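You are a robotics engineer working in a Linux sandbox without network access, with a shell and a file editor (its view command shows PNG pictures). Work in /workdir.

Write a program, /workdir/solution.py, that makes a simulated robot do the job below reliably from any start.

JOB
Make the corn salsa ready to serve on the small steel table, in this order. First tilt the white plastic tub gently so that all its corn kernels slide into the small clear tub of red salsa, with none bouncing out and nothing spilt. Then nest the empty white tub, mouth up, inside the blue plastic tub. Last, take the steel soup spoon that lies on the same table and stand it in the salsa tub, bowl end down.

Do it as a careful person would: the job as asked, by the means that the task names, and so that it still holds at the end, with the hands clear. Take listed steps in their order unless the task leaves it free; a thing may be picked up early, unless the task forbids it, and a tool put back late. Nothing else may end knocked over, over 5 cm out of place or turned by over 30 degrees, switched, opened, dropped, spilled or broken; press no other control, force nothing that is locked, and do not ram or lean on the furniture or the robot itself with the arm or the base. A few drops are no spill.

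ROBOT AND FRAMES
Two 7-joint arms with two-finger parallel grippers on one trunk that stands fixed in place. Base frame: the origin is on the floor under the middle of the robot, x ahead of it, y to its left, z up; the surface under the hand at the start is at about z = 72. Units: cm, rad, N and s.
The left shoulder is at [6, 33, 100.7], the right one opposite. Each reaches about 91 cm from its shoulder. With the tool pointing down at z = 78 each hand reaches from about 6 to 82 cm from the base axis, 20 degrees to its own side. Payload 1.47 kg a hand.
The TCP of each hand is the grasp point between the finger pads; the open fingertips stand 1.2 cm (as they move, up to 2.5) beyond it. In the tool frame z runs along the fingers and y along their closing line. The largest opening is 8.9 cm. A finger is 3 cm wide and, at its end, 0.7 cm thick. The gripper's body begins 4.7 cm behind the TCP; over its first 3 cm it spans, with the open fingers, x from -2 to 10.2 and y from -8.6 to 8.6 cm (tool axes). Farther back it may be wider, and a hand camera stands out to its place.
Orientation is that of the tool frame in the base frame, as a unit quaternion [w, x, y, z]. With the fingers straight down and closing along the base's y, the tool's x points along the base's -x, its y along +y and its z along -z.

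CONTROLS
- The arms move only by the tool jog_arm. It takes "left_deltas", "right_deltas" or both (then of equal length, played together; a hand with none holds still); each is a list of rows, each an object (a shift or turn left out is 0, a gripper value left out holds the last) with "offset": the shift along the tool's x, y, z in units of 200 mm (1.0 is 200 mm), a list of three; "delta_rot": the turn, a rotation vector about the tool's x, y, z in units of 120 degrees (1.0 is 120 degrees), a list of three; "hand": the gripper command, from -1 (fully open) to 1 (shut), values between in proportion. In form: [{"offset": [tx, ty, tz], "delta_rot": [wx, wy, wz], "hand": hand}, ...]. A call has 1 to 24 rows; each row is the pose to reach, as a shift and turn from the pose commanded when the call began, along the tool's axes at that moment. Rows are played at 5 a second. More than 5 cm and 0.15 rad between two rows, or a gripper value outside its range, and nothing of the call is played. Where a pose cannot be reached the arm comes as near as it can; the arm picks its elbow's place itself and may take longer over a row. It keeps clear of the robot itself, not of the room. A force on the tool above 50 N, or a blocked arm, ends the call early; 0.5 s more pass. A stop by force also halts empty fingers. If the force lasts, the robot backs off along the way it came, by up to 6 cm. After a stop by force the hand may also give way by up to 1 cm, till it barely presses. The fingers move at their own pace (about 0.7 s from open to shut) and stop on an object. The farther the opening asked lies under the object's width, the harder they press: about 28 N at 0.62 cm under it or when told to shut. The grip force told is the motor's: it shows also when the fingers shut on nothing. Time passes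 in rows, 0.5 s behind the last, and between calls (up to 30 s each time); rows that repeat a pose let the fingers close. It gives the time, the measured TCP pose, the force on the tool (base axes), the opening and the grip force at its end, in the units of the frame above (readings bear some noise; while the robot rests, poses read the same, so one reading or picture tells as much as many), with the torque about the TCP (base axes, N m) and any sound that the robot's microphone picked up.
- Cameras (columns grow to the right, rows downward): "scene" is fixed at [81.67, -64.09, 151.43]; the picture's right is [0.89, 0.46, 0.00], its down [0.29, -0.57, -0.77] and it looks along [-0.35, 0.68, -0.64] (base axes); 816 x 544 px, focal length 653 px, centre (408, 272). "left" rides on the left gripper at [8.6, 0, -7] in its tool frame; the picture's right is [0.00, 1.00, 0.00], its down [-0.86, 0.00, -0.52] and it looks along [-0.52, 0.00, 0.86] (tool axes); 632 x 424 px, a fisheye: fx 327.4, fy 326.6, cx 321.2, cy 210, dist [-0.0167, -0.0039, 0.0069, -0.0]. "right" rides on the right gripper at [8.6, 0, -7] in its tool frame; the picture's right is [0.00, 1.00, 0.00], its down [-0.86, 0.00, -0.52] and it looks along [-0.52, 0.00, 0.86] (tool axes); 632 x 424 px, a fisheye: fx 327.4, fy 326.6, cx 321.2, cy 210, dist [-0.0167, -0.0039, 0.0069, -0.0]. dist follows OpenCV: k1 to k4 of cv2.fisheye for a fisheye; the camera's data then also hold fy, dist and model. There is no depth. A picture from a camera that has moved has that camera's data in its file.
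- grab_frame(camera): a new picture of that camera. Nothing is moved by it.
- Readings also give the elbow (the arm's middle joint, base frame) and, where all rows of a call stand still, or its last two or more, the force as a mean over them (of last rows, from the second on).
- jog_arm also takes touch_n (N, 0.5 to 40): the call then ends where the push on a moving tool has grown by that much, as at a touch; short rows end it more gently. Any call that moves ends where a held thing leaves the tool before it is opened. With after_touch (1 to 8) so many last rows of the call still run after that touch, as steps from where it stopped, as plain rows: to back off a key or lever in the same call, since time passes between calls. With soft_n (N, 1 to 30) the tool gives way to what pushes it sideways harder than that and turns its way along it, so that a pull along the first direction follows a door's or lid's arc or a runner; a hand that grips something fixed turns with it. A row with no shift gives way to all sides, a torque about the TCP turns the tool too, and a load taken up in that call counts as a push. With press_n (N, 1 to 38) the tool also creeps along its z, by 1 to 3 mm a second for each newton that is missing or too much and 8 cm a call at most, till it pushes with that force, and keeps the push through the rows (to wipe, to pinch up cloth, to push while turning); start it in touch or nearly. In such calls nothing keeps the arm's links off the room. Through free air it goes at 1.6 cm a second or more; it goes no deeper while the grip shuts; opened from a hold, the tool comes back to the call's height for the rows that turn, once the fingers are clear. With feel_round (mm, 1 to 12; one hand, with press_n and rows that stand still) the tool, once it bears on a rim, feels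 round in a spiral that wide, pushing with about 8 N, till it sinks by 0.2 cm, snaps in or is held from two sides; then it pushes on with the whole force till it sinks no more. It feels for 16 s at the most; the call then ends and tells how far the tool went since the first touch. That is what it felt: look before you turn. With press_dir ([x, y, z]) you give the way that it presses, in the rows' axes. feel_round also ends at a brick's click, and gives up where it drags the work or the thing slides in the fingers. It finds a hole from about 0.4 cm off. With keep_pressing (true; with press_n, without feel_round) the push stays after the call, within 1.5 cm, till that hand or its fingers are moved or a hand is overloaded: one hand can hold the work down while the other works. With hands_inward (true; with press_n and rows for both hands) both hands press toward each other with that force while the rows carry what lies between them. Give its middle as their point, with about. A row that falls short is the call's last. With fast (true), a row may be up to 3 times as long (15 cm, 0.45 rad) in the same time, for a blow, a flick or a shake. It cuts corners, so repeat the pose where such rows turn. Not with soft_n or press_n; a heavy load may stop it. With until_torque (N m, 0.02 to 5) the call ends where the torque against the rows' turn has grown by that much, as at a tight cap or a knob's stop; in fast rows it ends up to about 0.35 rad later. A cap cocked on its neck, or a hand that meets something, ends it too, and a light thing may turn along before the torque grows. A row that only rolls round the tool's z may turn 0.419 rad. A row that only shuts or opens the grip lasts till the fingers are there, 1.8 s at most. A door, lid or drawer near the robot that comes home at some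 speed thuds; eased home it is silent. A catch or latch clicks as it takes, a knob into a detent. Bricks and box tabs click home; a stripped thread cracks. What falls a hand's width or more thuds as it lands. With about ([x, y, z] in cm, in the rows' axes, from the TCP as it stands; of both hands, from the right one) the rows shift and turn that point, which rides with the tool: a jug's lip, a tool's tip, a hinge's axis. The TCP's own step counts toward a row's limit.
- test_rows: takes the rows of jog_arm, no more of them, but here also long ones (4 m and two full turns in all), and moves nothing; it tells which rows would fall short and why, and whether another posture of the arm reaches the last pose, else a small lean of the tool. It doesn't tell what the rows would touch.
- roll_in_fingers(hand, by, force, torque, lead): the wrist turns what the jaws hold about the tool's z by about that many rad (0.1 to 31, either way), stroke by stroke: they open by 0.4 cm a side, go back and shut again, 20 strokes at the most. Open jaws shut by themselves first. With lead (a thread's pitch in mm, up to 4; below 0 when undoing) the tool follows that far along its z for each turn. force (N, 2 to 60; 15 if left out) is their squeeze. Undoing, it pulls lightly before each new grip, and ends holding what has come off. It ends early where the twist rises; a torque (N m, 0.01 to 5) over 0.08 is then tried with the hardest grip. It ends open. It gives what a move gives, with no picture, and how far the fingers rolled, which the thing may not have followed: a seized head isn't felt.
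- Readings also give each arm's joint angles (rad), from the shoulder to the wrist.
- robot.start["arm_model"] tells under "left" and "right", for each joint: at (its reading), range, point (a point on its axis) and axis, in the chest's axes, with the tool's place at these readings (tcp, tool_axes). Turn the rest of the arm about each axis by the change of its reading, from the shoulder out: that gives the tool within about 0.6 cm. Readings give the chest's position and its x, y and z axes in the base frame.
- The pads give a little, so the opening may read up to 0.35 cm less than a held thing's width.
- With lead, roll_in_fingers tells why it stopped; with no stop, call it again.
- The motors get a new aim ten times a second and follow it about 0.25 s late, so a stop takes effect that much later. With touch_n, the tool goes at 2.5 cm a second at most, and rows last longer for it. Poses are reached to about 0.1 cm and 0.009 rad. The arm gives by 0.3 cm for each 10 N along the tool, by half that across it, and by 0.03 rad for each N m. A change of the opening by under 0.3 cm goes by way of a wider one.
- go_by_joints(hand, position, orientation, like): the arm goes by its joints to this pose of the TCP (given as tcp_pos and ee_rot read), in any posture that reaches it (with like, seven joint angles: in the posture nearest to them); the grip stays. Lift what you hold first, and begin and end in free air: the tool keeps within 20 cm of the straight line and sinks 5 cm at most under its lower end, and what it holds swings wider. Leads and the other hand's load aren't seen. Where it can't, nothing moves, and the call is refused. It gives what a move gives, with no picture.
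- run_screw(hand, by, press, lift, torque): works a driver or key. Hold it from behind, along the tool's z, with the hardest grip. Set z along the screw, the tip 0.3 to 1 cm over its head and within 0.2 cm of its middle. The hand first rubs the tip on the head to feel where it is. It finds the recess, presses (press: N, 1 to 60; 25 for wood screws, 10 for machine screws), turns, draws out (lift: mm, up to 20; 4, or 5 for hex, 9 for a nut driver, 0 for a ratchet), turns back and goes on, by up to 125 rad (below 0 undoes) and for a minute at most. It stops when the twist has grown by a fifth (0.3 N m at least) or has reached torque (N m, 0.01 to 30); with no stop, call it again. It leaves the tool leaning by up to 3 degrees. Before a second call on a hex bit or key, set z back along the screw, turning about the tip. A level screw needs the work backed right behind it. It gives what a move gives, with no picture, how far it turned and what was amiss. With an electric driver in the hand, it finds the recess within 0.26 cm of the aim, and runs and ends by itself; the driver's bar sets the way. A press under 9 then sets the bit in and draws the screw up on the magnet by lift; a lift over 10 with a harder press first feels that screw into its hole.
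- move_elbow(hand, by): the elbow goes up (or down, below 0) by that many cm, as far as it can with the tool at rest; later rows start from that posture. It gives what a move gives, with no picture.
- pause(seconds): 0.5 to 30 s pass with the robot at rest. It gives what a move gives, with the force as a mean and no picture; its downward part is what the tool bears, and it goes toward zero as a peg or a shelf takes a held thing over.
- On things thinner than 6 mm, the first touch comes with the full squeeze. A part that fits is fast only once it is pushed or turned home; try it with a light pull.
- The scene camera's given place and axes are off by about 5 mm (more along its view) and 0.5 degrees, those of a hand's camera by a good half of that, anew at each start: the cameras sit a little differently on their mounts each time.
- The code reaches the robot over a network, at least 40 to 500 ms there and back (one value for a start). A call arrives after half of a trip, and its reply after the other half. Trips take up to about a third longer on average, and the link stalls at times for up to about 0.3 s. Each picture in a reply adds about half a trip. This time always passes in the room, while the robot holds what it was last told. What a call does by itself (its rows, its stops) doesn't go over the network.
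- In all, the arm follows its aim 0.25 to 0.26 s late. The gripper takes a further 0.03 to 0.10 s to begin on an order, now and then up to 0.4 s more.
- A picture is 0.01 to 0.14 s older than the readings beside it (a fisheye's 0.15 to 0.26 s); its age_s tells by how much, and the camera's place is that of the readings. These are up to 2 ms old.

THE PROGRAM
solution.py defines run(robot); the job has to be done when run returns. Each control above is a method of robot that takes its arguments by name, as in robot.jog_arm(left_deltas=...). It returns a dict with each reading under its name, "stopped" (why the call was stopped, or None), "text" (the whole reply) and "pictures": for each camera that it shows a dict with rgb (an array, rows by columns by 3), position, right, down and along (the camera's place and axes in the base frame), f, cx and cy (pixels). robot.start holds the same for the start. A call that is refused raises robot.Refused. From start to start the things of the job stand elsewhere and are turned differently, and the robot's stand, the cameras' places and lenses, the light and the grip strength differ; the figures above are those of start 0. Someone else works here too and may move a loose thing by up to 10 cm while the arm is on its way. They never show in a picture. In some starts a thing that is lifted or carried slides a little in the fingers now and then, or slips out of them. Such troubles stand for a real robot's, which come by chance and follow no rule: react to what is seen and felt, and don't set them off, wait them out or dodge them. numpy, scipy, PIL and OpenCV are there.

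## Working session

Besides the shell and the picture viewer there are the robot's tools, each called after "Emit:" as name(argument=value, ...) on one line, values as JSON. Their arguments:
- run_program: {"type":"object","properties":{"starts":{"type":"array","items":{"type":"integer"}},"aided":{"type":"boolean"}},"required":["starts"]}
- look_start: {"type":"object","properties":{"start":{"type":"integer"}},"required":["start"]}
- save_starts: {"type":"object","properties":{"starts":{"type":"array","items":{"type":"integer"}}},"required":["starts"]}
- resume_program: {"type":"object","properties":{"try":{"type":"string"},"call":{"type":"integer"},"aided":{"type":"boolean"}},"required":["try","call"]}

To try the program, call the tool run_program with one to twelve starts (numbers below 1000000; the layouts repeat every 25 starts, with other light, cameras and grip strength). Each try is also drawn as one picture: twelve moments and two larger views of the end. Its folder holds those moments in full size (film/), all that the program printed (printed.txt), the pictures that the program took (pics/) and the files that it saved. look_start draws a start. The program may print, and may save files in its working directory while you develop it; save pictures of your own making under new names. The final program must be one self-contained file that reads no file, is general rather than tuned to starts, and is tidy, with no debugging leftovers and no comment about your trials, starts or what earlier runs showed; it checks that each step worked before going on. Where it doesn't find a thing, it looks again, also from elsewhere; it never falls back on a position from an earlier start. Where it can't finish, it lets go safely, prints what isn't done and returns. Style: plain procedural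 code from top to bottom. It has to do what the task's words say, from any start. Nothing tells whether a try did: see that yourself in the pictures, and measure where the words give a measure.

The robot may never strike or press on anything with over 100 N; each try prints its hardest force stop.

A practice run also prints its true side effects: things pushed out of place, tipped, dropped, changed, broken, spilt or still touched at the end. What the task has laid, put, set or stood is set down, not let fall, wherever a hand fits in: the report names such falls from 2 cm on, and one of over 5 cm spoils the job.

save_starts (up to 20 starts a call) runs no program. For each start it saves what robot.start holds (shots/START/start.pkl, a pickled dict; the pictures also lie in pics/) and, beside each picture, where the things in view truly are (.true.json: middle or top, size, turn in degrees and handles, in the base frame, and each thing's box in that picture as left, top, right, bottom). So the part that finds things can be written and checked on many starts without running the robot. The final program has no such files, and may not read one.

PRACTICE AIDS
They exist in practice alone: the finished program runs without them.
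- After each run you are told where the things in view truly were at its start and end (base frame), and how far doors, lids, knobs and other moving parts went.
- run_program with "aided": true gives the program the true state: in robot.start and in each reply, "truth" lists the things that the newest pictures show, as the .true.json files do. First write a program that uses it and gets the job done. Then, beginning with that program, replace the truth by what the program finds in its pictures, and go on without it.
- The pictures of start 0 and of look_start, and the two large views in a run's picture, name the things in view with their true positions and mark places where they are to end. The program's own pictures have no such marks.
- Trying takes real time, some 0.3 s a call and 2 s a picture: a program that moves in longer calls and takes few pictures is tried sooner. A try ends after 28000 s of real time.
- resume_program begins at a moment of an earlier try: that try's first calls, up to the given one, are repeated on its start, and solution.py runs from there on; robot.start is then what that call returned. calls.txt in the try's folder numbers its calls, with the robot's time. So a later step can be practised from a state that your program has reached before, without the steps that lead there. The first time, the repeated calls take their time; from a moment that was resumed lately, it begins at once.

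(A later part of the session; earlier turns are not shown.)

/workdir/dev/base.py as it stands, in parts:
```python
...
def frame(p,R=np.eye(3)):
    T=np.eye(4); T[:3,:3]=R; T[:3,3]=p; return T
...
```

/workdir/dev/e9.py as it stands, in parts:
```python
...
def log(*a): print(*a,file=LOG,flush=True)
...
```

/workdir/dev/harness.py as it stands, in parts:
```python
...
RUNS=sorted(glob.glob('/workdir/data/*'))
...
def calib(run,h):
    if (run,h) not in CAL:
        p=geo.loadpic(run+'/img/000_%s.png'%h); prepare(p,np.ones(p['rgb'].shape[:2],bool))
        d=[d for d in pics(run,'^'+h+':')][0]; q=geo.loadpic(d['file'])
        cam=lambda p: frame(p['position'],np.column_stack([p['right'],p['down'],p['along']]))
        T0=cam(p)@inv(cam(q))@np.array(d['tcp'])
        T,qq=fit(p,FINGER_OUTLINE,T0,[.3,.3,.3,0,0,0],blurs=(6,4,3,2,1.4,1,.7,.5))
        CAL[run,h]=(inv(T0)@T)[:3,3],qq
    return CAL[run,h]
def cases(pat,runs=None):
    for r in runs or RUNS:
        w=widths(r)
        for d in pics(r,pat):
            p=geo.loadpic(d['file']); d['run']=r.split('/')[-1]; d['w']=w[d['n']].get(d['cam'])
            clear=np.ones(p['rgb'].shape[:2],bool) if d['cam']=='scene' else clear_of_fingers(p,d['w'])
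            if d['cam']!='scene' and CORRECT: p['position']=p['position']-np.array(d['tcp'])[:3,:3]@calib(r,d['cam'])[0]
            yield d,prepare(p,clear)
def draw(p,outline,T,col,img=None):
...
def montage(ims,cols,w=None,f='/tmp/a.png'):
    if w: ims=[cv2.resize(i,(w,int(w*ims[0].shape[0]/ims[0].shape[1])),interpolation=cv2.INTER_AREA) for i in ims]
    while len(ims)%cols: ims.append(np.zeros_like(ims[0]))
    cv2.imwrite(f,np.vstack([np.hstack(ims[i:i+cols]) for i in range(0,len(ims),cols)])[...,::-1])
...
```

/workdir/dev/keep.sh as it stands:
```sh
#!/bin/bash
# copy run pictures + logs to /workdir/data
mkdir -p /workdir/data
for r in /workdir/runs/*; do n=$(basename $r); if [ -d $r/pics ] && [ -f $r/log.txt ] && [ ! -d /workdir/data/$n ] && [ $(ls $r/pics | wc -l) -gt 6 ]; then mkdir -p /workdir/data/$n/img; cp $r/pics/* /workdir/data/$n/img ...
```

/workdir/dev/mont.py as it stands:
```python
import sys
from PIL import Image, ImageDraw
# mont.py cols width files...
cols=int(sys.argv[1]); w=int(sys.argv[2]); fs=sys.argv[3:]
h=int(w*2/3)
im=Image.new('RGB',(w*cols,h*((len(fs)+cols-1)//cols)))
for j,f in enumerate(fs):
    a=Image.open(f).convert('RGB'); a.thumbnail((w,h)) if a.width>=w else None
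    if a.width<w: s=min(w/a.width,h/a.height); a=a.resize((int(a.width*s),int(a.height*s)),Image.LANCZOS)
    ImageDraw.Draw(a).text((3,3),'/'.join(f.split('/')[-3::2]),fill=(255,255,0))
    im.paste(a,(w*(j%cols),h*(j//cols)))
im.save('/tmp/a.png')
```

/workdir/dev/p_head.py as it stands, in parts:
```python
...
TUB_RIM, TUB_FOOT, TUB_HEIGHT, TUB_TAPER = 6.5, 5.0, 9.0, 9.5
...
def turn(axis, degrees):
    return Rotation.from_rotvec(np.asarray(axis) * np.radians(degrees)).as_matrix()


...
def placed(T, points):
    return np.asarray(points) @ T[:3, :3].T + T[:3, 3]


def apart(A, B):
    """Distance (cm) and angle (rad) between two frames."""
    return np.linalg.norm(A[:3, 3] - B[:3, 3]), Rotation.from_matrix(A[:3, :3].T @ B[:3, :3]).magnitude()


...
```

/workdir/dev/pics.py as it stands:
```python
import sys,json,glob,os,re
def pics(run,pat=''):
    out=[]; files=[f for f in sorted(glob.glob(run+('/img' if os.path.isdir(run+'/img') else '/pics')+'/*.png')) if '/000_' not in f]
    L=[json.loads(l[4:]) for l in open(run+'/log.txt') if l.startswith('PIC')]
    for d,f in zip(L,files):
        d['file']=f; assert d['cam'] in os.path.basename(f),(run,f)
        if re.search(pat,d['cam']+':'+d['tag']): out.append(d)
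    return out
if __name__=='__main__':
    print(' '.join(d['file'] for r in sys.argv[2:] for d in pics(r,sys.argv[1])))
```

Emit:
run_program(starts=[25,51,52,53,54,55,56,57,58,59,60,61], aided=true)

```text
start 25: the program ran to its end; ended at 49 s after 25 calls; force stops 0; side effects: none; picture: runs/017_start25/film.png
truly, at the start (base frame, cm): plastic tub middle [72.2, 29.0, 76.5], turned -90.0 degrees; salsa tub middle [57.7, -10.3, 77.1], turned 175.0 degrees; plastic tub middle [70.4, 4.8, 76.5], turned 15.0 degrees; soup spoon middle [31.7, -25.5, 72.9], turned 152.0 degrees; sealed chilli powder jar middle [31.0, 8.0, 81.5], turned 90.0 degrees; sealed napkin pack middle [47.0, 10.5, 77.0], turned 102.0 degrees; tostada middle [39.4, -7.1, 76.5], turned 30.0 degrees; tostada middle [39.8, -7.0, 75.8], turned -20.0 degrees; foil ball middle [56.0, 25.0, 74.3], turned 120.0 degrees; tostada middle [39.3, -6.6, 75.1], turned -70.0 degrees; tostada middle [39.8, -7.0, 74.4], turned -120.0 degrees; tostada middle [39.2, -7.1, 73.7], turned -170.0 degrees; tostada middle [39.9, -6.8, 73.0], turned 140.0 degrees; tostada middle [39.1, -6.9, 72.3], turned 90.0 degrees
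truly, at the end (base frame, cm): plastic tub middle [72.2, 29.0, 76.5], turned -90.0 degrees; salsa tub middle [57.7, -10.3, 77.1], turned 175.0 degrees; plastic tub middle [70.4, 4.8, 76.5], turned 15.0 degrees; soup spoon middle [31.7, -25.5, 72.9], turned 152.0 degrees; tostada middle [39.4, -7.1, 76.5], turned 30.0 degrees; tostada middle [39.8, -7.0, 75.8], turned -20.0 degrees; tostada middle [39.3, -6.6, 75.1], turned -70.0 degrees; tostada middle [39.8, -7.0, 74.4], turned -120.0 degrees; tostada middle [39.2, -7.1, 73.7], turned -170.0 degrees; tostada middle [39.9, -6.8, 73.0], turned 140.0 degrees; tostada middle [39.1, -6.9, 72.3], turned 90.0 degrees; foil ball middle [56.0, 25.0, 74.3], turned 120.0 degrees; sealed napkin pack middle [47.0, 10.5, 77.0], turned 102.0 degrees; sealed chilli powder jar middle [31.0, 8.0, 81.5], turned 90.0 degrees; tortilla middle [71.3, -20.7, 72.2]

start 51: the program ran to its end; ended at 45 s after 25 calls; force stops 0; side effects: none; picture: runs/017_start51/film.png
truly, at the start (base frame, cm): plastic tub middle [75.7, 25.8, 76.5], turned -175.0 degrees; salsa tub middle [57.7, -0.8, 77.1], turned -164.0 degrees; plastic tub middle [75.8, 5.5, 76.5], turned -151.0 degrees; soup spoon middle [48.7, -27.6, 72.9], turned -51.0 degrees; tostada middle [34.4, -7.1, 76.5], turned 30.0 degrees; tostada middle [34.8, -7.1, 75.8], turned -20.0 degrees; tostada middle [34.3, -6.6, 75.1], turned -70.0 degrees; tostada middle [34.8, -7.0, 74.4], turned -120.0 degrees; tostada middle [34.2, -7.1, 73.7], turned -170.0 degrees; sealed chilli powder jar middle [26.0, 8.0, 81.5], turned 90.0 degrees; tostada middle [34.9, -6.8, 73.0], turned 140.0 degrees; tostada middle [34.1, -6.9, 72.3], turned 90.0 degrees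; sealed napkin pack middle [42.0, 10.5, 77.0], turned 102.0 degrees
truly, at the end (base frame, cm): plastic tub middle [75.7, 25.8, 76.5], turned -175.0 degrees; salsa tub middle [57.7, -0.8, 77.1], turned -164.0 degrees; plastic tub middle [75.8, 5.5, 76.5], turned -151.0 degrees; soup spoon middle [48.7, -27.6, 72.9], turned -51.0 degrees; tostada middle [34.4, -7.1, 76.5], turned 30.0 degrees; tostada middle [34.8, -7.1, 75.8], turned -20.0 degrees; tostada middle [34.8, -7.0, 74.4], turned -120.0 degrees; tostada middle [34.3, -6.6, 75.1], turned -70.0 degrees; tostada middle [34.2, -7.1, 73.7], turned -170.0 degrees; tostada middle [34.9, -6.8, 73.0], turned 140.0 degrees; tostada middle [34.1, -6.9, 72.3], turned 90.0 degrees; foil ball middle [51.0, 24.9, 74.3], turned 120.0 degrees; tortilla middle [66.3, -20.7, 72.2]; sealed napkin pack middle [42.0, 10.5, 77.0], turned 102.0 degrees; sealed chilli powder jar middle [26.0, 8.0, 81.5], turned 90.0 degrees

start 52: the program ran to its end; ended at 43 s after 25 calls; force stops 0; side effects: none; picture: runs/017_start52/film.png
truly, at the start (base frame, cm): plastic tub middle [90.5, 26.0, 76.5], turned -179.0 degrees; salsa tub middle [52.5, -20.6, 77.1], turned -176.0 degrees; plastic tub middle [68.0, 10.8, 76.5], turned -119.0 degrees; soup spoon middle [31.3, -26.3, 72.9], turned 39.0 degrees; tostada middle [34.4, -7.1, 76.5], turned 30.0 degrees; tostada middle [34.8, -7.0, 75.8], turned -20.0 degrees; tostada middle [34.3, -6.6, 75.1], turned -70.0 degrees; tostada middle [34.8, -7.0, 74.4], turned -120.0 degrees; tostada middle [34.2, -7.1, 73.7], turned -170.0 degrees; sealed chilli powder jar middle [26.0, 8.0, 81.5], turned 90.0 degrees; tostada middle [34.9, -6.8, 73.0], turned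 140.0 degrees; tostada middle [34.1, -6.9, 72.3], turned 90.0 degrees; sealed napkin pack middle [42.0, 10.5, 77.0], turned 102.0 degrees
truly, at the end (base frame, cm): plastic tub middle [90.5, 26.0, 76.5], turned -179.0 degrees; salsa tub middle [52.5, -20.6, 77.1], turned -176.0 degrees; plastic tub middle [68.0, 10.8, 76.5], turned -119.0 degrees; soup spoon middle [31.3, -26.3, 72.9], turned 39.0 degrees; tostada middle [34.4, -7.1, 76.5], turned 30.0 degrees; tostada middle [34.8, -7.0, 75.8], turned -20.0 degrees; tostada middle [34.8, -7.0, 74.4], turned -120.0 degrees; tostada middle [34.3, -6.6, 75.1], turned -70.0 degrees; tostada middle [34.2, -7.1, 73.7], turned -170.0 degrees; tostada middle [34.9, -6.8, 73.0], turned 140.0 degrees; tostada middle [34.1, -6.9, 72.3], turned 90.0 degrees; foil ball middle [51.0, 25.0, 74.3], turned 120.0 degrees; tortilla middle [66.3, -20.7, 72.2]; sealed napkin pack middle [42.0, 10.5, 77.0], turned 102.0 degrees; sealed chilli powder jar middle [26.0, 8.0, 81.5], turned 90.0 degrees

start 53: the program ran to its end; ended at 44 s after 25 calls; force stops 0; side effects: none; picture: runs/017_start53/film.png
truly, at the start (base frame, cm): plastic tub middle [82.6, 29.8, 76.5], turned 130.0 degrees; salsa tub middle [69.6, -2.0, 77.1], turned 3.0 degrees; plastic tub middle [77.0, 12.0, 76.5], turned 90.0 degrees; soup spoon middle [43.7, -22.0, 72.9], turned 146.0 degrees; tostada middle [39.4, -2.1, 76.5], turned 30.0 degrees; tostada middle [39.8, -2.1, 75.8], turned -20.0 degrees; tostada middle [39.3, -1.6, 75.1], turned -70.0 degrees; tostada middle [39.8, -2.0, 74.4], turned -120.0 degrees; tostada middle [39.2, -2.1, 73.7], turned -170.0 degrees; tostada middle [39.9, -1.8, 73.0], turned 140.0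 degrees; sealed chilli powder jar middle [31.0, 13.0, 81.5], turned 90.0 degrees; tostada middle [39.1, -1.9, 72.3], turned 90.0 degrees; sealed napkin pack middle [47.0, 15.5, 77.0], turned 102.0 degrees
truly, at the end (base frame, cm): plastic tub middle [82.6, 29.8, 76.5], turned 130.0 degrees; salsa tub middle [69.6, -2.0, 77.1], turned 3.0 degrees; plastic tub middle [77.0, 12.0, 76.5], turned 90.0 degrees; soup spoon middle [43.7, -22.0, 72.9], turned 146.0 degrees; tostada middle [39.4, -2.1, 76.5], turned 30.0 degrees; tostada middle [39.8, -2.1, 75.8], turned -20.0 degrees; foil ball middle [56.0, 29.9, 74.3], turned 120.0 degrees; tostada middle [39.8, -2.0, 74.4], turned -120.0 degrees; tostada middle [39.3, -1.6, 75.1], turned -70.0 degrees; tostada middle [39.2, -2.1, 73.7], turned -170.0 degrees; tostada middle [39.9, -1.8, 73.0], turned 140.0 degrees; tostada middle [39.1, -1.9, 72.3], turned 90.0 degrees; sealed napkin pack middle [47.0, 15.5, 77.0], turned 102.0 degrees; sealed chilli powder jar middle [31.0, 13.0, 81.5], turned 90.0 degrees; tortilla middle [71.3, -15.7, 72.2]

start 54: the program ran to its end; ended at 48 s after 25 calls; force stops 0; side effects: none; picture: runs/017_start54/film.png
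truly, at the start (base frame, cm): plastic tub middle [75.6, 26.8, 76.5], turned -137.0 degrees; salsa tub middle [52.5, -6.6, 77.1], turned 90.0 degrees; plastic tub middle [75.5, 2.9, 76.5], turned -104.0 degrees; soup spoon middle [44.8, -22.2, 72.9], turned -3.0 degrees; tostada middle [34.4, -7.1, 76.5], turned 30.0 degrees; tostada middle [34.8, -7.0, 75.8], turned -20.0 degrees; tostada middle [34.3, -6.6, 75.1], turned -70.0 degrees; tostada middle [34.8, -7.0, 74.4], turned -120.0 degrees; tostada middle [34.2, -7.1, 73.7], turned -170.0 degrees; tostada middle [34.9, -6.8, 73.0], turned 140.0 degrees; sealed chilli powder jar middle [26.0, 8.0, 81.5], turned 90.0 degrees; tostada middle [34.1, -6.9, 72.3], turned 90.0 degrees; sealed napkin pack middle [42.0, 10.5, 77.0], turned 102.0 degrees
truly, at the end (base frame, cm): plastic tub middle [75.6, 26.8, 76.5], turned -137.0 degrees; salsa tub middle [52.5, -6.6, 77.1], turned 90.0 degrees; plastic tub middle [75.5, 2.9, 76.5], turned -104.0 degrees; soup spoon middle [44.8, -22.2, 72.9], turned -3.0 degrees; tostada middle [34.4, -7.1, 76.5], turned 30.0 degrees; tostada middle [34.8, -7.0, 75.8], turned -20.0 degrees; tostada middle [34.8, -7.0, 74.4], turned -120.0 degrees; tostada middle [34.3, -6.6, 75.1], turned -70.0 degrees; tostada middle [34.2, -7.1, 73.7], turned -170.0 degrees; tostada middle [34.9, -6.8, 73.0], turned 140.0 degrees; tostada middle [34.1, -6.9, 72.3], turned 90.0 degrees; foil ball middle [51.0, 25.0, 74.3], turned 120.0 degrees; tortilla middle [66.3, -20.7, 72.2]; sealed napkin pack middle [42.0, 10.5, 77.0], turned 102.0 degrees; sealed chilli powder jar middle [26.0, 8.0, 81.5], turned 90.0 degrees

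start 55: the program ran to its end; ended at 44 s after 25 calls; force stops 0; side effects: none; picture: runs/017_start55/film.png
truly, at the start (base frame, cm): plastic tub middle [75.1, 18.1, 76.5], turned 20.0 degrees; salsa tub middle [52.9, -23.1, 77.1], turned -80.0 degrees; plastic tub middle [75.1, -1.3, 76.5], turned 42.0 degrees; soup spoon middle [31.9, -34.6, 72.9], turned -14.0 degrees; tostada middle [34.5, -12.1, 76.5], turned 30.0 degrees; sealed chilli powder jar middle [26.0, 3.0, 81.5], turned 90.0 degrees; tostada middle [34.8, -12.0, 75.8], turned -20.0 degrees; tostada middle [34.3, -11.6, 75.1], turned -70.0 degrees; tostada middle [34.8, -12.0, 74.4], turned -120.0 degrees; sealed napkin pack middle [42.0, 5.5, 77.0], turned 102.0 degrees; tostada middle [34.2, -12.1, 73.7], turned -170.0 degrees; tostada middle [34.9, -11.8, 73.0], turned 140.0 degrees; tostada middle [34.1, -11.9, 72.3], turned 90.0 degrees
truly, at the end (base frame, cm): plastic tub middle [75.1, 18.1, 76.5], turned 20.0 degrees; salsa tub middle [52.9, -23.1, 77.1], turned -80.0 degrees; plastic tub middle [75.1, -1.3, 76.5], turned 42.0 degrees; soup spoon middle [31.9, -34.6, 72.9], turned -14.0 degrees; tostada middle [34.5, -12.1, 76.5], turned 30.0 degrees; tostada middle [34.8, -12.0, 75.8], turned -20.0 degrees; tostada middle [34.3, -11.6, 75.1], turned -70.0 degrees; tostada middle [34.8, -12.0, 74.4], turned -120.0 degrees; tostada middle [34.2, -12.1, 73.7], turned -170.0 degrees; tostada middle [34.9, -11.8, 73.0], turned 140.0 degrees; tostada middle [34.1, -11.9, 72.3], turned 90.0 degrees; foil ball middle [51.0, 20.0, 74.3], turned 120.0 degrees; sealed chilli powder jar middle [26.0, 3.0, 81.5], turned 90.0 degrees; sealed napkin pack middle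 [42.0, 5.5, 77.0], turned 102.0 degrees; tortilla middle [66.3, -25.7, 72.2]

start 56: the program ran to its end; ended at 48 s after 25 calls; force stops 0; side effects: none; picture: runs/017_start56/film.png
truly, at the start (base frame, cm): plastic tub middle [73.9, 28.2, 76.5], turned 17.0 degrees; salsa tub middle [55.6, -6.8, 77.1], turned -52.0 degrees; plastic tub middle [79.7, 10.0, 76.5], turned 93.0 degrees; soup spoon middle [45.3, -23.2, 72.9], turned 179.0 degrees; sealed napkin pack middle [42.0, 10.5, 77.0], turned 102.0 degrees; sealed chilli powder jar middle [26.0, 8.0, 81.5], turned 90.0 degrees; foil ball middle [51.0, 25.0, 74.3], turned 120.0 degrees; tostada middle [34.4, -7.1, 76.5], turned 30.0 degrees; tostada middle [34.8, -7.0, 75.8], turned -20.0 degrees; tostada middle [34.3, -6.6, 75.1], turned -70.0 degrees; tostada middle [34.8, -7.0, 74.4], turned -120.0 degrees; tostada middle [34.2, -7.1, 73.7], turned -170.0 degrees; tostada middle [34.9, -6.8, 73.0], turned 140.0 degrees
truly, at the end (base frame, cm): plastic tub middle [73.9, 28.2, 76.5], turned 17.0 degrees; salsa tub middle [55.6, -6.8, 77.1], turned -52.0 degrees; plastic tub middle [79.7, 10.0, 76.5], turned 93.0 degrees; soup spoon middle [45.3, -23.2, 72.9], turned 179.0 degrees; tostada middle [34.4, -7.1, 76.5], turned 30.0 degrees; tostada middle [34.8, -7.0, 75.8], turned -20.0 degrees; tostada middle [34.8, -7.0, 74.4], turned -120.0 degrees; tostada middle [34.2, -7.1, 73.7], turned -170.0 degrees; tostada middle [34.9, -6.8, 73.0], turned 140.0 degrees; tostada middle [34.1, -6.9, 72.3], turned 90.0 degrees; foil ball middle [51.0, 25.0, 74.3], turned 120.0 degrees; tortilla middle [66.3, -20.7, 72.2]; sealed napkin pack middle [42.0, 10.5, 77.0], turned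 102.0 degrees; sealed chilli powder jar middle [26.0, 8.0, 81.5], turned 90.0 degrees

start 57: the program ran to its end; ended at 48 s after 25 calls; force stops 0; side effects: none; picture: runs/017_start57/film.png
truly, at the start (base frame, cm): plastic tub middle [91.4, 24.2, 76.5], turned 30.0 degrees; salsa tub middle [61.2, -3.1, 77.1], turned 0.0 degrees; plastic tub middle [81.2, 5.7, 76.5], turned 13.0 degrees; soup spoon middle [33.3, -30.4, 72.9], turned -149.0 degrees; sealed chilli powder jar middle [31.0, 3.0, 81.5], turned 90.0 degrees; tostada middle [39.4, -12.1, 76.5], turned 30.0 degrees; tostada middle [39.8, -12.1, 75.8], turned -20.0 degrees; tostada middle [39.3, -11.6, 75.1], turned -70.0 degrees; tostada middle [39.8, -12.0, 74.4], turned -120.0 degrees; tostada middle [39.2, -12.1, 73.7], turned -170.0 degrees; tostada middle [39.9, -11.8, 73.0], turned 140.0 degrees; tostada middle [39.1, -11.9, 72.3], turned 90.0 degrees; sealed napkin pack middle [47.0, 5.5, 77.0], turned 102.0 degrees
truly, at the end (base frame, cm): plastic tub middle [91.4, 24.2, 76.5], turned 30.0 degrees; salsa tub middle [61.2, -3.1, 77.1], turned 0.0 degrees; plastic tub middle [81.2, 5.7, 76.5], turned 13.0 degrees; soup spoon middle [33.3, -30.4, 72.9], turned -149.0 degrees; tostada middle [39.4, -12.1, 76.5], turned 30.0 degrees; tostada middle [39.8, -12.1, 75.8], turned -20.0 degrees; tostada middle [39.3, -11.6, 75.1], turned -70.0 degrees; tostada middle [39.8, -12.0, 74.4], turned -120.0 degrees; tostada middle [39.2, -12.1, 73.7], turned -170.0 degrees; tostada middle [39.9, -11.8, 73.0], turned 140.0 degrees; tostada middle [39.1, -11.9, 72.3], turned 90.0 degrees; sealed chilli powder jar middle [31.0, 3.0, 81.5], turned 90.0 degrees; foil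 ball middle [56.0, 19.9, 74.3], turned 120.0 degrees; sealed napkin pack middle [47.0, 5.5, 77.0], turned 102.0 degrees; tortilla middle [71.3, -25.7, 72.2]

start 58: the program ran to its end; ended at 46 s after 25 calls; force stops 0; side effects: none; picture: runs/017_start58/film.png
truly, at the start (base frame, cm): plastic tub middle [80.8, 24.3, 76.5], turned -98.0 degrees; salsa tub middle [53.1, -15.2, 77.1], turned 91.0 degrees; plastic tub middle [74.2, 4.6, 76.5], turned -47.0 degrees; soup spoon middle [46.7, -25.1, 72.9], turned -4.0 degrees; tostada middle [34.4, -7.1, 76.5], turned 30.0 degrees; tostada middle [34.8, -7.0, 75.8], turned -20.0 degrees; tostada middle [34.3, -6.6, 75.1], turned -70.0 degrees; tostada middle [34.8, -7.0, 74.4], turned -120.0 degrees; tostada middle [34.2, -7.1, 73.7], turned -170.0 degrees; sealed chilli powder jar middle [26.0, 8.0, 81.5], turned 90.0 degrees; tostada middle [34.9, -6.8, 73.0], turned 140.0 degrees
truly, at the end (base frame, cm): plastic tub middle [80.8, 24.3, 76.5], turned -98.0 degrees; salsa tub middle [53.1, -15.2, 77.1], turned 91.0 degrees; plastic tub middle [74.2, 4.6, 76.5], turned -47.0 degrees; soup spoon middle [46.7, -25.1, 72.9], turned -4.0 degrees; tostada middle [34.4, -7.1, 76.5], turned 30.0 degrees; tostada middle [34.8, -7.0, 75.8], turned -20.0 degrees; tostada middle [34.8, -7.0, 74.4], turned -120.0 degrees; tostada middle [34.3, -6.6, 75.1], turned -70.0 degrees; tostada middle [34.2, -7.1, 73.7], turned -170.0 degrees; tostada middle [34.9, -6.8, 73.0], turned 140.0 degrees; tostada middle [34.1, -6.9, 72.3], turned 90.0 degrees; foil ball middle [51.0, 25.0, 74.3], turned 120.0 degrees; tortilla middle [66.3, -20.7, 72.2]; sealed napkin pack middle [42.0, 10.5, 77.0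], turned 102.0 degrees; sealed chilli powder jar middle [26.0, 8.0, 81.5], turned 90.0 degrees

start 59: the program ran to its end; ended at 43 s after 25 calls; force stops 0; side effects: none; picture: runs/017_start59/film.png
truly, at the start (base frame, cm): plastic tub middle [85.1, 21.1, 76.5], turned 76.0 degrees; salsa tub middle [55.4, -12.7, 77.1], turned -164.0 degrees; plastic tub middle [73.6, -3.4, 76.5], turned -12.0 degrees; soup spoon middle [48.3, -28.6, 72.9], turned -179.0 degrees; tostada middle [34.5, -12.1, 76.5], turned 30.0 degrees; tostada middle [34.8, -12.0, 75.8], turned -20.0 degrees; tostada middle [34.3, -11.6, 75.1], turned -70.0 degrees; tostada middle [34.8, -12.0, 74.4], turned -120.0 degrees; tostada middle [34.2, -12.1, 73.7], turned -170.0 degrees; sealed chilli powder jar middle [26.0, 3.0, 81.5], turned 90.0 degrees; tostada middle [34.9, -11.8, 73.0], turned 140.0 degrees; tostada middle [34.1, -11.9, 72.3], turned 90.0 degrees; sealed napkin pack middle [42.0, 5.5, 77.0], turned 102.0 degrees
truly, at the end (base frame, cm): plastic tub middle [85.1, 21.1, 76.5], turned 76.0 degrees; salsa tub middle [55.4, -12.7, 77.1], turned -164.0 degrees; plastic tub middle [73.6, -3.4, 76.5], turned -12.0 degrees; soup spoon middle [48.3, -28.6, 72.9], turned -179.0 degrees; tostada middle [34.5, -12.1, 76.5], turned 30.0 degrees; tostada middle [34.8, -12.0, 75.8], turned -20.0 degrees; tostada middle [34.8, -12.0, 74.4], turned -120.0 degrees; tostada middle [34.2, -12.1, 73.7], turned -170.0 degrees; tostada middle [34.9, -11.8, 73.0], turned 140.0 degrees; foil ball middle [51.0, 20.0, 74.3], turned 120.0 degrees; sealed chilli powder jar middle [26.0, 3.0, 81.5], turned 90.0 degrees; tortilla middle [66.3, -25.7, 72.2]; sealed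 napkin pack middle [42.0, 5.5, 77.0], turned 102.0 degrees

start 60: the program ran to its end; ended at 55 s after 25 calls; force stops 0; side effects: none; picture: runs/017_start60/film.png
truly, at the start (base frame, cm): plastic tub middle [76.2, 25.1, 76.5], turned -12.0 degrees; salsa tub middle [53.8, -14.8, 77.1], turned 179.0 degrees; plastic tub middle [70.4, -0.5, 76.5], turned -49.0 degrees; soup spoon middle [39.8, -30.7, 72.9], turned -19.0 degrees; tostada middle [34.5, -12.1, 76.5], turned 30.0 degrees; tostada middle [34.8, -12.0, 75.8], turned -20.0 degrees; sealed chilli powder jar middle [26.0, 3.0, 81.5], turned 90.0 degrees; tostada middle [34.3, -11.6, 75.1], turned -70.0 degrees; tostada middle [34.8, -12.0, 74.4], turned -120.0 degrees; sealed napkin pack middle [42.0, 5.5, 77.0], turned 102.0 degrees; tostada middle [34.2, -12.1, 73.7], turned -170.0 degrees; tostada middle [34.9, -11.8, 73.0], turned 140.0 degrees; foil ball middle [51.0, 20.0, 74.3], turned 120.0 degrees; tostada middle [34.1, -11.9, 72.3], turned 90.0 degrees
truly, at the end (base frame, cm): plastic tub middle [76.2, 25.1, 76.5], turned -12.0 degrees; salsa tub middle [53.8, -14.8, 77.1], turned 179.0 degrees; plastic tub middle [70.4, -0.5, 76.5], turned -49.0 degrees; soup spoon middle [39.8, -30.7, 72.9], turned -19.0 degrees; tostada middle [34.5, -12.1, 76.5], turned 30.0 degrees; tostada middle [34.8, -12.0, 75.8], turned -20.0 degrees; tostada middle [34.8, -12.0, 74.4], turned -120.0 degrees; tostada middle [34.2, -12.1, 73.7], turned -170.0 degrees; tostada middle [34.9, -11.8, 73.0], turned 140.0 degrees; tostada middle [34.1, -11.9, 72.3], turned 90.0 degrees; foil ball middle [51.0, 20.0, 74.3], turned 120.0 degrees; sealed chilli powder jar middle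 [26.0, 3.0, 81.5], turned 90.0 degrees; tortilla middle [66.3, -25.7, 72.2]; sealed napkin pack middle [42.0, 5.5, 77.0], turned 102.0 degrees

start 61: the program ran to its end; ended at 46 s after 25 calls; force stops 0; side effects: none; picture: runs/017_start61/film.png
truly, at the start (base frame, cm): plastic tub middle [80.9, 26.7, 76.5], turned -44.0 degrees; salsa tub middle [52.5, -6.6, 77.1], turned 90.0 degrees; plastic tub middle [70.7, 3.0, 76.5], turned 156.0 degrees; soup spoon middle [38.9, -28.0, 72.9], turned -19.0 degrees; tostada middle [34.4, -7.1, 76.5], turned 30.0 degrees; tostada middle [34.8, -7.1, 75.8], turned -20.0 degrees; sealed chilli powder jar middle [26.0, 8.0, 81.5], turned 90.0 degrees
truly, at the end (base frame, cm): plastic tub middle [80.9, 26.7, 76.5], turned -44.0 degrees; salsa tub middle [52.5, -6.6, 77.1], turned 90.0 degrees; plastic tub middle [70.7, 3.0, 76.5], turned 156.0 degrees; soup spoon middle [38.9, -28.0, 72.9], turned -19.0 degrees; tostada middle [34.4, -7.1, 76.5], turned 30.0 degrees; tostada middle [34.8, -7.1, 75.8], turned -20.0 degrees; tostada middle [34.8, -7.0, 74.4], turned -120.0 degrees; tostada middle [34.3, -6.6, 75.1], turned -70.0 degrees; tostada middle [34.2, -7.1, 73.7], turned -170.0 degrees; tostada middle [34.9, -6.8, 73.0], turned 140.0 degrees; tostada middle [34.1, -6.9, 72.3], turned 90.0 degrees; foil ball middle [51.0, 24.9, 74.3], turned 120.0 degrees; tortilla middle [66.3, -20.7, 72.2]; sealed napkin pack middle [42.0, 10.5, 77.0], turned 102.0 degrees; sealed chilli powder jar middle [26.0, 8.0, 81.5], turned 90.0 degrees
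```

```bash
cd /workdir; dev/keep.sh; for r in data/017*; do echo $r $(grep -E '^(posture|park|view|REFUSED)' $r/log.txt | awk '{print $NF}' | cut -c1 | tr -d '\n'); grep -B1 -E '^posture' $r/log.txt | grep -v posture | sed -E 's/ w .* q / q /; s/ F .*//' | tr '\n' ' '; echo; done; python3 dev/mont.py 4 470 $(python3 dev/pics.py 'view|left:survey' data/017_start52)
```

```text
data/017_start25 TTTTTTTTTT
4 go_ right 11.8 [45.98, -25.97, 100.05] q [0.2, -0.5, 0.0, 2.6, -0.1, 0.7, 0.3] elb [-3, -34, 129] -- 8 go_ left 24.3 [62.03, 16.03, 106.98] q [0.3, -0.1, 0.0, 2.2, -0.2, 0.3, 0.3] elb [8, 32, 130] 
data/017_start51 TTTTTTTTTT
4 go_ right 11.2 [46.0, -26.04, 99.98] q [0.2, -0.5, 0.0, 2.6, -0.1, 0.7, 0.3] elb [-4, -35, 129] -- 8 go_ left 23.6 [62.0, 15.96, 107.02] q [0.2, -0.1, 0.1, 2.2, -0.2, 0.3, 0.3] elb [9, 32, 131] 
data/017_start52 TTTTTTTTTT
4 go_ right 10.8 [45.96, -25.99, 99.98] q [0.2, -0.5, 0.0, 2.6, -0.1, 0.7, 0.3] elb [-4, -34, 129] -- 8 go_ left 22.8 [62.01, 16.06, 106.96] q [0.3, -0.1, 0.0, 2.2, -0.2, 0.3, 0.3] elb [9, 32, 130] 
data/017_start53 TTTTTTTTTT
4 go_ right 11.3 [46.02, -26.0, 100.02] q [0.2, -0.5, 0.0, 2.5, -0.1, 0.7, 0.2] elb [-3, -34, 129] -- 8 go_ left 22.4 [62.01, 16.03, 106.99] q [0.3, -0.1, 0.0, 2.2, -0.2, 0.3, 0.3] elb [9, 32, 130] 
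data/017_start54 TTTTTTTTTT
4 go_ right 11.3 [45.99, -26.02, 99.97] q [0.2, -0.5, 0.0, 2.6, -0.1, 0.7, 0.2] elb [-4, -35, 129] -- 8 go_ left 24.1 [61.99, 15.95, 107.02] q [0.1, -0.1, 0.2, 2.2, -0.2, 0.3, 0.3] elb [9, 32, 130] 
data/017_start55 TTTTTTTTTT
4 go_ right 10.9 [46.02, -26.01, 100.0] q [0.2, -0.5, 0.0, 2.6, -0.1, 0.7, 0.3] elb [-3, -35, 129] -- 8 go_ left 22.0 [62.05, 16.0, 107.02] q [0.4, -0.1, -0.1, 2.2, -0.3, 0.3, 0.3] elb [9, 32, 130] 
data/017_start56 TTTTTTTTTT
4 go_ right 11.6 [46.0, -26.03, 100.03] q [0.2, -0.5, 0.0, 2.5, -0.1, 0.7, 0.3] elb [-3, -34, 129] -- 8 go_ left 23.2 [62.03, 15.95, 107.01] q [0.3, -0.1, 0.0, 2.2, -0.2, 0.3, 0.3] elb [8, 32, 131] 
data/017_start57 TTTTTTTTTT
4 go_ right 11.5 [46.0, -26.01, 100.02] q [0.2, -0.5, 0.0, 2.6, -0.1, 0.7, 0.3] elb [-4, -35, 129] -- 8 go_ left 24.3 [61.98, 15.95, 107.0] q [0.2, -0.1, 0.1, 2.2, -0.2, 0.3, 0.3] elb [8, 32, 130] 
data/017_start58 TTTTTTTTTT
4 go_ right 11.1 [46.02, -26.0, 100.02] q [0.2, -0.5, 0.0, 2.5, -0.1, 0.7, 0.3] elb [-3, -35, 129] -- 8 go_ left 23.4 [62.03, 16.04, 106.99] q [0.3, -0.1, 0.0, 2.2, -0.2, 0.3, 0.3] elb [9, 32, 130] 
data/017_start59 TTTTTTTTTT
4 go_ right 10.7 [45.98, -25.98, 99.96] q [0.2, -0.5, 0.0, 2.5, -0.1, 0.7, 0.3] elb [-4, -34, 129] -- 8 go_ left 23.1 [62.03, 16.03, 107.0] q [0.2, -0.1, 0.1, 2.2, -0.2, 0.3, 0.3] elb [9, 32, 130] 
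data/017_start60 TTTTTTTTTT
4 go_ right 12.6 [46.02, -25.99, 100.03] q [0.2, -0.5, 0.0, 2.6, -0.1, 0.7, 0.3] elb [-3, -34, 129] -- 8 go_ left 24.9 [61.99, 16.01, 106.93] q [0.4, -0.1, -0.1, 2.2, -0.3, 0.3, 0.3] elb [8, 32, 130] 
data/017_start61 TTTTTTTTTT
4 go_ right 11.6 [46.02, -25.98, 100.01] q [0.2, -0.5, 0.0, 2.5, -0.1, 0.7, 0.3] elb [-3, -35, 129] -- 8 go_ left 24.2 [61.95, 16.01, 106.96] q [0.3, -0.1, 0.0, 2.2, -0.2, 0.3, 0.3] elb [9, 32, 130] 
```

View /tmp/a.png

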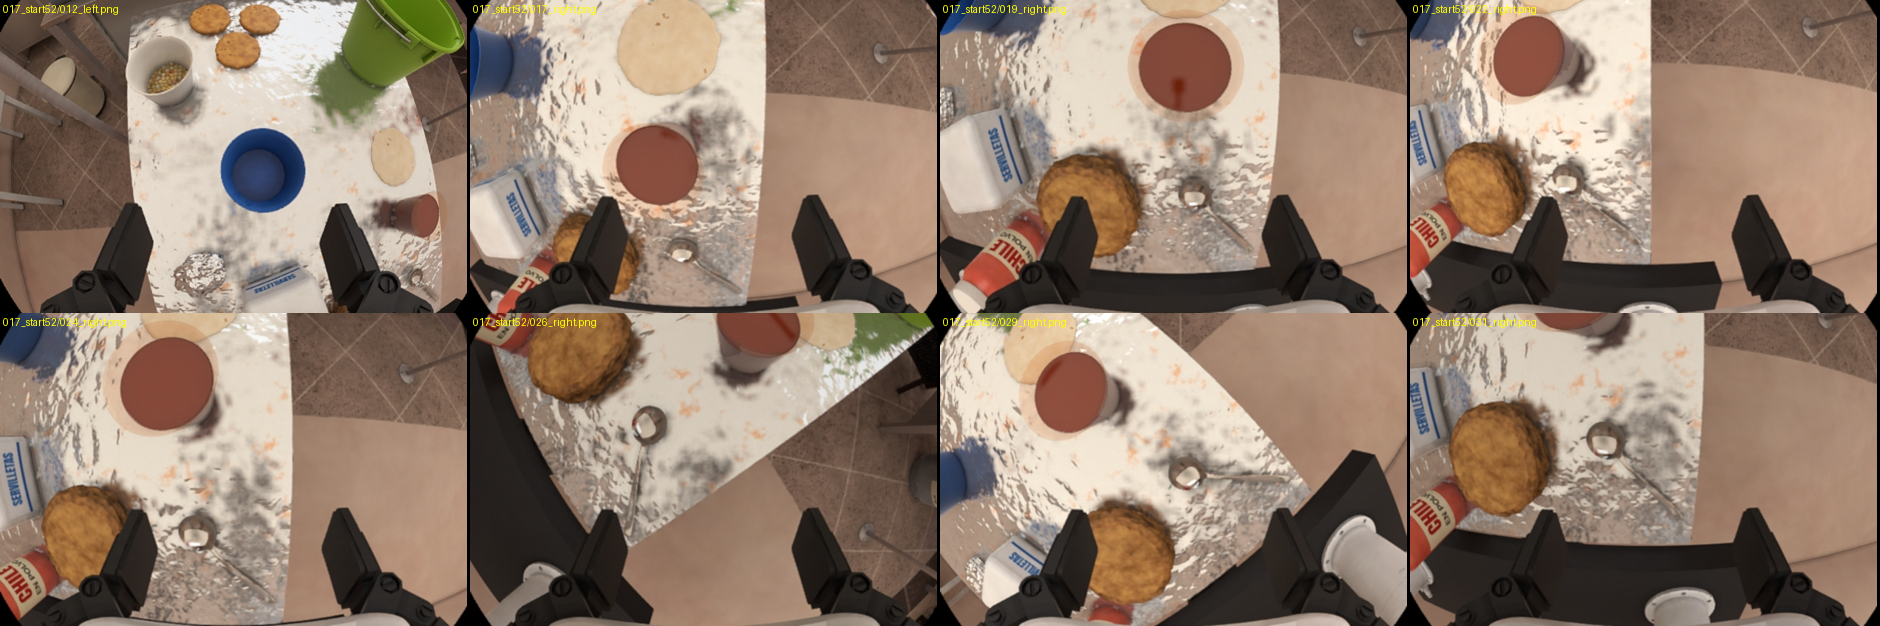

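```bash
cd /workdir; cat > dev/p_eyes.py <<'EOF'

# ---------------------------------------------------------------- outlines

def ring(radius, height, count=72):
    angles = np.linspace(0, 2 * np.pi, count + 1)
    return np.column_stack([radius * np.cos(angles), radius * np.sin(angles), np.full_like(angles, height)])


def strokes(*lines):
    """An outline: the pairs of neighbouring points along some lines."""
    return np.concatenate([np.stack([line[:-1], line[1:]], axis=1) for line in lines])


def handle_outline():
    along = [-8.85, -7.0, -5.0, -3.0, 0.0, 2.0, 3.2, 4.3]
    heights = [0.3, 0.2, 0.45, 0.85, 1.4, 1.7, 1.55, 1.2]
    half_widths = [0.55, 0.55, 0.51, 0.44, 0.32, 0.25, 0.25, 0.27]
    x = np.linspace(-8.3, 3.7, 25)
    side = np.column_stack([x, np.interp(x, along, half_widths), np.interp(x, along, heights)])
    return strokes(side, side * [1, -1, 1], ring(0.55, 0.3, 16)[4:13] - 8.3 * X)


def finger_outline():
    """Edges and screws of the fully open fingers, in the tool's frame."""
    ends = [([1.64, 5.17, 0.83], [1.64, 5.19, -0.52]), ([1.64, 5.25, -0.77], [1.64, 5.27, -2.77]),
            ([1.64, 4.65, 0.95], [1.64, 5.1, 0.95]), ([1.64, 4.7, 0.43], [1.64, 4.68, -2.47]),
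            ([1.34, 4.45, 0.96], [-1.16, 4.45, 0.96]), ([-1.41, 4.45, 0.63], [-1.41, 4.45, -2.67])]
    lines = [np.linspace(a, b, 9) for a, b in ends]
    lines += [ring(radius, 1.64, 12)[:, ::-1] + [0, 5.42, -3.52] for radius in (0.28, 0.45)]
    return strokes(*lines, *[line * [1, -1, 1] for line in lines])


FINGERS = finger_outline()
HANDLE = handle_outline()
BOWL = strokes(ring(1, 1.15, 32) * [2.42, 2.25, 1] + 6.55 * X)
SPOON = np.concatenate([HANDLE, BOWL])
TUB = strokes(ring(6.65, 0))
SALSA = strokes(ring(4.33, -2.1))
TUB_BODY = np.vstack([ring(6.9, 0), ring(5.3, -TUB_HEIGHT)])


# ---------------------------------------------------------------- seeing

def project(picture, points):
    """Where points of the room show in a picture, as column + 1j * row."""
    offset = points - picture["position"]
    across, depth = offset @ picture["right"] + 1j * (offset @ picture["down"]), offset @ picture["along"]
    if picture.get("model") == "fisheye":
        angle = np.arctan2(abs(across), depth)
        across *= angle * np.polyval(np.r_[picture["dist"][::-1], 1], np.minimum(angle, 1.3) ** 2) / (abs(across) + 1e-9)
    else:
        across /= np.maximum(depth, 1e-3)
    return picture["cx"] + picture["f"] * across.real + 1j * (picture["cy"] + picture.get("fy", picture["f"]) * across.imag)


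def sample(image, pixels):
    return cv2.remap(image, np.float32(np.atleast_2d(pixels.real)), np.float32(np.atleast_2d(pixels.imag)), cv2.INTER_LINEAR)


def patch(picture, points):
    """The pixels that the convex hull of some points covers."""
    pixels = project(picture, points)
    corners = np.int32(np.column_stack([pixels.real, pixels.imag]))
    return cv2.fillConvexPoly(np.zeros(picture["rgb"].shape[:2], np.uint8), cv2.convexHull(corners), 1) > 0


def behind_gripper(picture, T, width):
    """The part of a hand's picture that its own gripper or the rim of the lens hides."""
    rows, columns = np.indices(picture["rgb"].shape[:2])
    hidden = (rows > 400) | (np.hypot(columns - picture["cx"], rows - picture["cy"]) > 340)
    pad, tip = width / 2, 2.5 - 1.35 * (width / 8.9) ** 3
    finger = [(pad - 0.12, tip), (pad + 0.95, tip), (pad + 1.05, tip - 4.8), (pad - 0.12, tip - 4.8)]
    link = [(pad, tip - 4.5), (pad + 1.6, tip - 3.9), (pad + 3.4, tip - 6.0), (7.2, -5.0), (pad + 0.5, -5.5)]
    for side in (1, -1):
        for section in (finger, link):
            hidden |= patch(picture, placed(T, [[x, side * y, z] for x in (1.7, -1.6) for y, z in section]))
    return hidden


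def edge_field(shades, clear):
    """Sharp edges as vectors at twice their angle, so that light-to-dark and dark-to-light count alike."""
    smooth = cv2.GaussianBlur(shades, (0, 0), 0.9)
    slopes = (cv2.Sobel(smooth, -1, 1, 0) + 1j * cv2.Sobel(smooth, -1, 0, 1)) / 8
    edges = -(slopes ** 2).mean(axis=2)
    power = abs(edges) + 1e-12
    ridge = np.maximum(power - 0.9 * cv2.GaussianBlur(power, (0, 0), 3), 0)
    near = np.ones((5, 5), np.uint8)
    edges *= cv2.erode(np.uint8(clear > 0.99), near) * ridge / power / (cv2.dilate(ridge, near) + EDGE_FLOOR ** 2)
    return np.float32(np.dstack([edges.real, edges.imag]))

EDGE_FLOOR = 0.008

def prepared(picture, hidden):
    shades, clear = np.log(np.float32(picture["rgb"]) + 10), np.float32(~hidden)
    return dict(picture, shades=shades, clear=clear, edges=edge_field(shades, clear))


def agreement(pictures, outline, frames, blur):
    """How well an outline lies on edges, summed over its strokes and the pictures, for each of many frames."""
    points = np.einsum("nij,skj->nski", frames[:, :3, :3], outline, optimize=True) + frames[:, None, None, :3, 3]
    total = 0
    for picture in pictures:
        pixels = project(picture, points)
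        way = (pixels[..., 1] - pixels[..., 0]) ** 2
        edges = sample(cv2.GaussianBlur(picture["edges"], (0, 0), blur), pixels.mean(axis=2))
        total += ((edges[..., 0] * way.real + edges[..., 1] * way.imag) / (abs(way) + 1e-9)).sum(axis=1)
    return total


def quality(pictures, outline, T):
    """The mean agreement of the strokes in view: near 0 on clutter, at most 1."""
    seen = sum(sample(picture["clear"], project(picture, placed(T, outline[:, 0]))).sum() for picture in pictures)
    return agreement(pictures, outline, T[None], 0.7)[0] / max(seen, 0.5 * len(outline) * len(pictures))


def fit(pictures, outline, guess, spread, blurs=(4, 3, 2, 1.4, 1, 0.7, 0.5)):
    """Shift and turn a frame until its outline lies on edges; spread gives the doubt in cm and degrees."""
    random = np.random.default_rng(0)
    middle, scatter = np.zeros(6), np.diag(np.square(spread, dtype=float))
    for blur in blurs:
        tries = random.multivariate_normal(middle, scatter, 400)
        frames = np.tile(np.eye(4), (len(tries), 1, 1))
        frames[:, :3, :3] = Rotation.from_rotvec(np.radians(tries[:, 3:])).as_matrix()
        frames[:, :3, 3] = tries[:, :3]
        order = np.argsort(-agreement(pictures, outline, guess @ frames, blur))[:16]
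        middle, scatter = tries[order].mean(axis=0), 1.5 * np.cov(tries[order].T) + 0.04 * scatter
    return guess @ frames[order[0]]


def sweep(pictures, parts, height, centre, reach, yaws=(0,), count=8, cell=0.12):
    """The likeliest frames of a thing that stands level at a known height, within reach of a centre."""
    margin, size = int(10 / cell), int(2 * reach / cell)
    ticks = (np.arange(size + 2 * margin) - margin) * cell - reach
    x, y = np.meshgrid(centre[0] + ticks, centre[1] + ticks)
    planes = {}
    for level in set(np.round(np.concatenate(parts)[:, 0, 2] / 0.4)):
        edges = 0
        for picture in pictures:
            pixels = project(picture, np.dstack([x, y, np.full_like(x, height + 0.4 * level)]))
            edges += edge_field(sample(picture["shades"], pixels), sample(picture["clear"], pixels))
        planes[level] = cv2.split(cv2.GaussianBlur(edges, (0, 0), 1.0))

    def scores(outline, yaw):
        total = np.zeros((size, size), np.float32)
        for a, b in outline @ turn(Z, yaw).T:
            column, row = margin + np.int32(np.round((a + b)[:2] / 2 / cell))
            way = np.exp(2j * np.arctan2(b[1] - a[1], b[0] - a[0]))
            for edges, weight in zip(planes[np.round(a[2] / 0.4)], (way.real, way.imag)):
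                total = cv2.scaleAdd(edges[row:row + size, column:column + size], weight, total)
        return np.maximum(total, 0)

    best, best_yaw = np.zeros((2, size, size), np.float32)
    for yaw in yaws:
        score = np.prod([scores(outline, yaw) for outline in parts], axis=0)
        best_yaw[score > best] = yaw
        best = np.maximum(best, score)
    rows, columns = np.nonzero((best == cv2.dilate(best, np.ones((15, 15)))) & (best > 0))
    order = np.argsort(-best[rows, columns])[:count]
    return [frame([x[0, column + margin], y[row + margin, 0], height], turn(Z, best_yaw[row, column]))
            for row, column in zip(rows[order], columns[order])]
EOF
python3 - <<'EOF'
s=open('/workdir/dev/harness.py').read()
s=s.replace("prepare(p,np.ones(p['rgb'].shape[:2],bool))","p=prepared(p,np.zeros(p['rgb'].shape[:2],bool))")
s=s.replace("T,qq=fit(p,FINGER_OUTLINE,T0,[.3,.3,.3,0,0,0],blurs=(6,4,3,2,1.4,1,.7,.5))","T=fit([p],FINGERS,T0,[.3,.3,.3,0,0,0],blurs=(6,4,3,2,1.4,1,.7,.5)); qq=quality([p],FINGERS,T)")
s=s.replace("            clear=np.ones(p['rgb'].shape[:2],bool) if d['cam']=='scene' else clear_of_fingers(p,d['w'])\n","")
s=s.replace("yield d,prepare(p,clear)","yield d,prepared(p,np.zeros(p['rgb'].shape[:2],bool) if d['cam']=='scene' else behind_gripper(p,np.array(d['tcp']),d['w']))")
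s+="\nOLD=[r for r in RUNS if '/015' in r or '/016' in r]; VIEWS=[r for r in RUNS if '/017' in r]\n"
open('/workdir/dev/harness.py','w').write(s)
EOF
cat > /tmp/t9.py <<'EOF'
exec(open('/workdir/dev/harness.py').read())
ims=[]
for r,tag in ((VIEWS[2],'view1'),(VIEWS[5],'left:survey'),(OLD[5],'white5'),(OLD[9],'held$'),(OLD[5],'spoon8'),(OLD[7],'spoonheld')):
    d,p=next(cases(tag,[r])); im=p['rgb'].copy(); im[p['clear']<.5,1]=150; ims.append(im)
montage(ims,3)
for sel in ('[0]','[1]','[2]','[3]','[4]','[5]','[6]','[045]','[0456]'):
  print(sel)
  for r in VIEWS:
    C=list(cases('view'+sel,[r])); P=[p for d,p in C]; d=C[0][0]
    t,tilt,yaw=d['truth']['spoon']; t0=time.time()
    TT=frame([t[0],t[1],72],turn(Z,yaw))
    c=sweep(P,[HANDLE,BOWL],72,[42,-24],20,range(0,360,2),6)
    R=[fit(P,SPOON,T,[.15,.1,0,0,0,1],blurs=(1.4,1,.7,.5)) for T in c]
    R=[(T,quality(P,HANDLE,T),quality(P,BOWL,T)) for T in R]
    ok=lambda T: np.linalg.norm(T[:3,3]-TT[:3,3])<1.5 and apart(T,TT)[1]<.17
    best=lambda L: max(L,key=lambda x:max(0,x[1])*max(0,x[2]),default=(0,0,0))
    g,b=best([x for x in R if ok(x[0])]),best([x for x in R if not ok(x[0])])
    print(' %s:%2.0f,%2.0f/%2.0f,%2.0f'%(d['run'][-2:],100*g[1],100*g[2],100*b[1],100*b[2]),end='' if g[1]*g[2]>1.3*b[1]*b[2] else '!!')
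  print()
EOF
python3 /tmp/t9.py
```

```text
[0]
 25:21,12/29,17!! 51:14,32/28,19!! 52:20,24/14,20 53:19,17/32,21!! 54:17,35/12,21 55:17,26/21,14 56:26,21/21,14 57:28,19/35,15!! 58:12,29/25,11 59:12,17/13,16!! 60:18,23/ 9,21 61:18,23/14,23
[1]
 25:35,17/24,19!! 51:29,26/27,22!! 52:20,15/11,23!! 53:33,21/16,21 54:17,53/ 7,37 55:18,23/27,18!! 56:28,15/16,15 57:24,14/24,13!! 58:27,56/ 9,47 59:35,26/12,21 60:19,39/ 7,29 61:12,43/10,43!!
[2]
 25:22,17/13,21 51:28,43/16,21 52: 0, 0/21,17!! 53:31,32/11,29 54:25,32/14,23 55:18,31/14,19 56:28,28/10,25 57:24,17/11,21 58:33,38/ 9,34 59:28,39/15,15 60:29,49/14,20 61:22,52/ 7,44
[3]
 25:30,12/13,26!! 51:31,33/29,20 52:18,23/16,15 53:31,29/18,16 54:29,43/ 9,30 55:18,23/17,15 56:37,33/10,16 57:25,19/17,21!! 58:30,54/19,19 59:25,28/14,19 60:24,50/ 8,33 61:20,52/ 7,52
[4]
 25:22,17/21,18!! 51:36,22/28, 9 52:23,49/ 9,46 53:38,44/28,11 54:37,39/14,15 55:25,34/57, 6 56:35,52/17,15 57:24,15/23,12 58:29,43/ 9,35 59:28,55/ 8,41 60:22,52/ 7,49 61:25,53/19,32
[5]
 25:26,14/19,26!! 51:30,24/24,16 52:15,32/13,19 53:31,46/10,42 54:26,42/10,38 55:22,37/11,37 56:28,41/30,20 57:21,19/14,20 58:28,49/10,37 59:20,56/34, 9 60:31,48/39,11 61:31,54/ 9,37
[6]
 25:19,14/17,14!! 51: 0, 0/25, 7!! 52:16,37/14,16 53:38,44/11,39 54:34,25/15,18 55:21,35/ 9,34 56:41,41/21,18 57:29,18/15,19 58: 0, 0/15,12!! 59:28,45/ 4,45 60:22,52/ 8,34 61:18,56/15,23
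[045]
 25:21,13/21,10!! 51:21,17/19,13 52:14,26/ 6,24 53:27,31/ 7,29 54:23,32/ 7,28 55:17,24/ 8,25 56:21,25/ 4,22 57:18,13/15,14!! 58:19,37/ 5,30 59:18,34/ 5,24 60:22,34/ 4,31 61:23,31/ 5,29
[0456]
 25:20,13/20,12!! 51:17,15/19,12!! 52:13,26/ 6,25 53:29,34/ 8,31 54:26,31/ 7,27 55:18,27/ 8,27 56:25,28/11, 8 57:20,13/15,13 58:21,34/ 5,28 59:19,36/ 4,25 60:20,37/ 4,27 61:20,36/ 9,20
```

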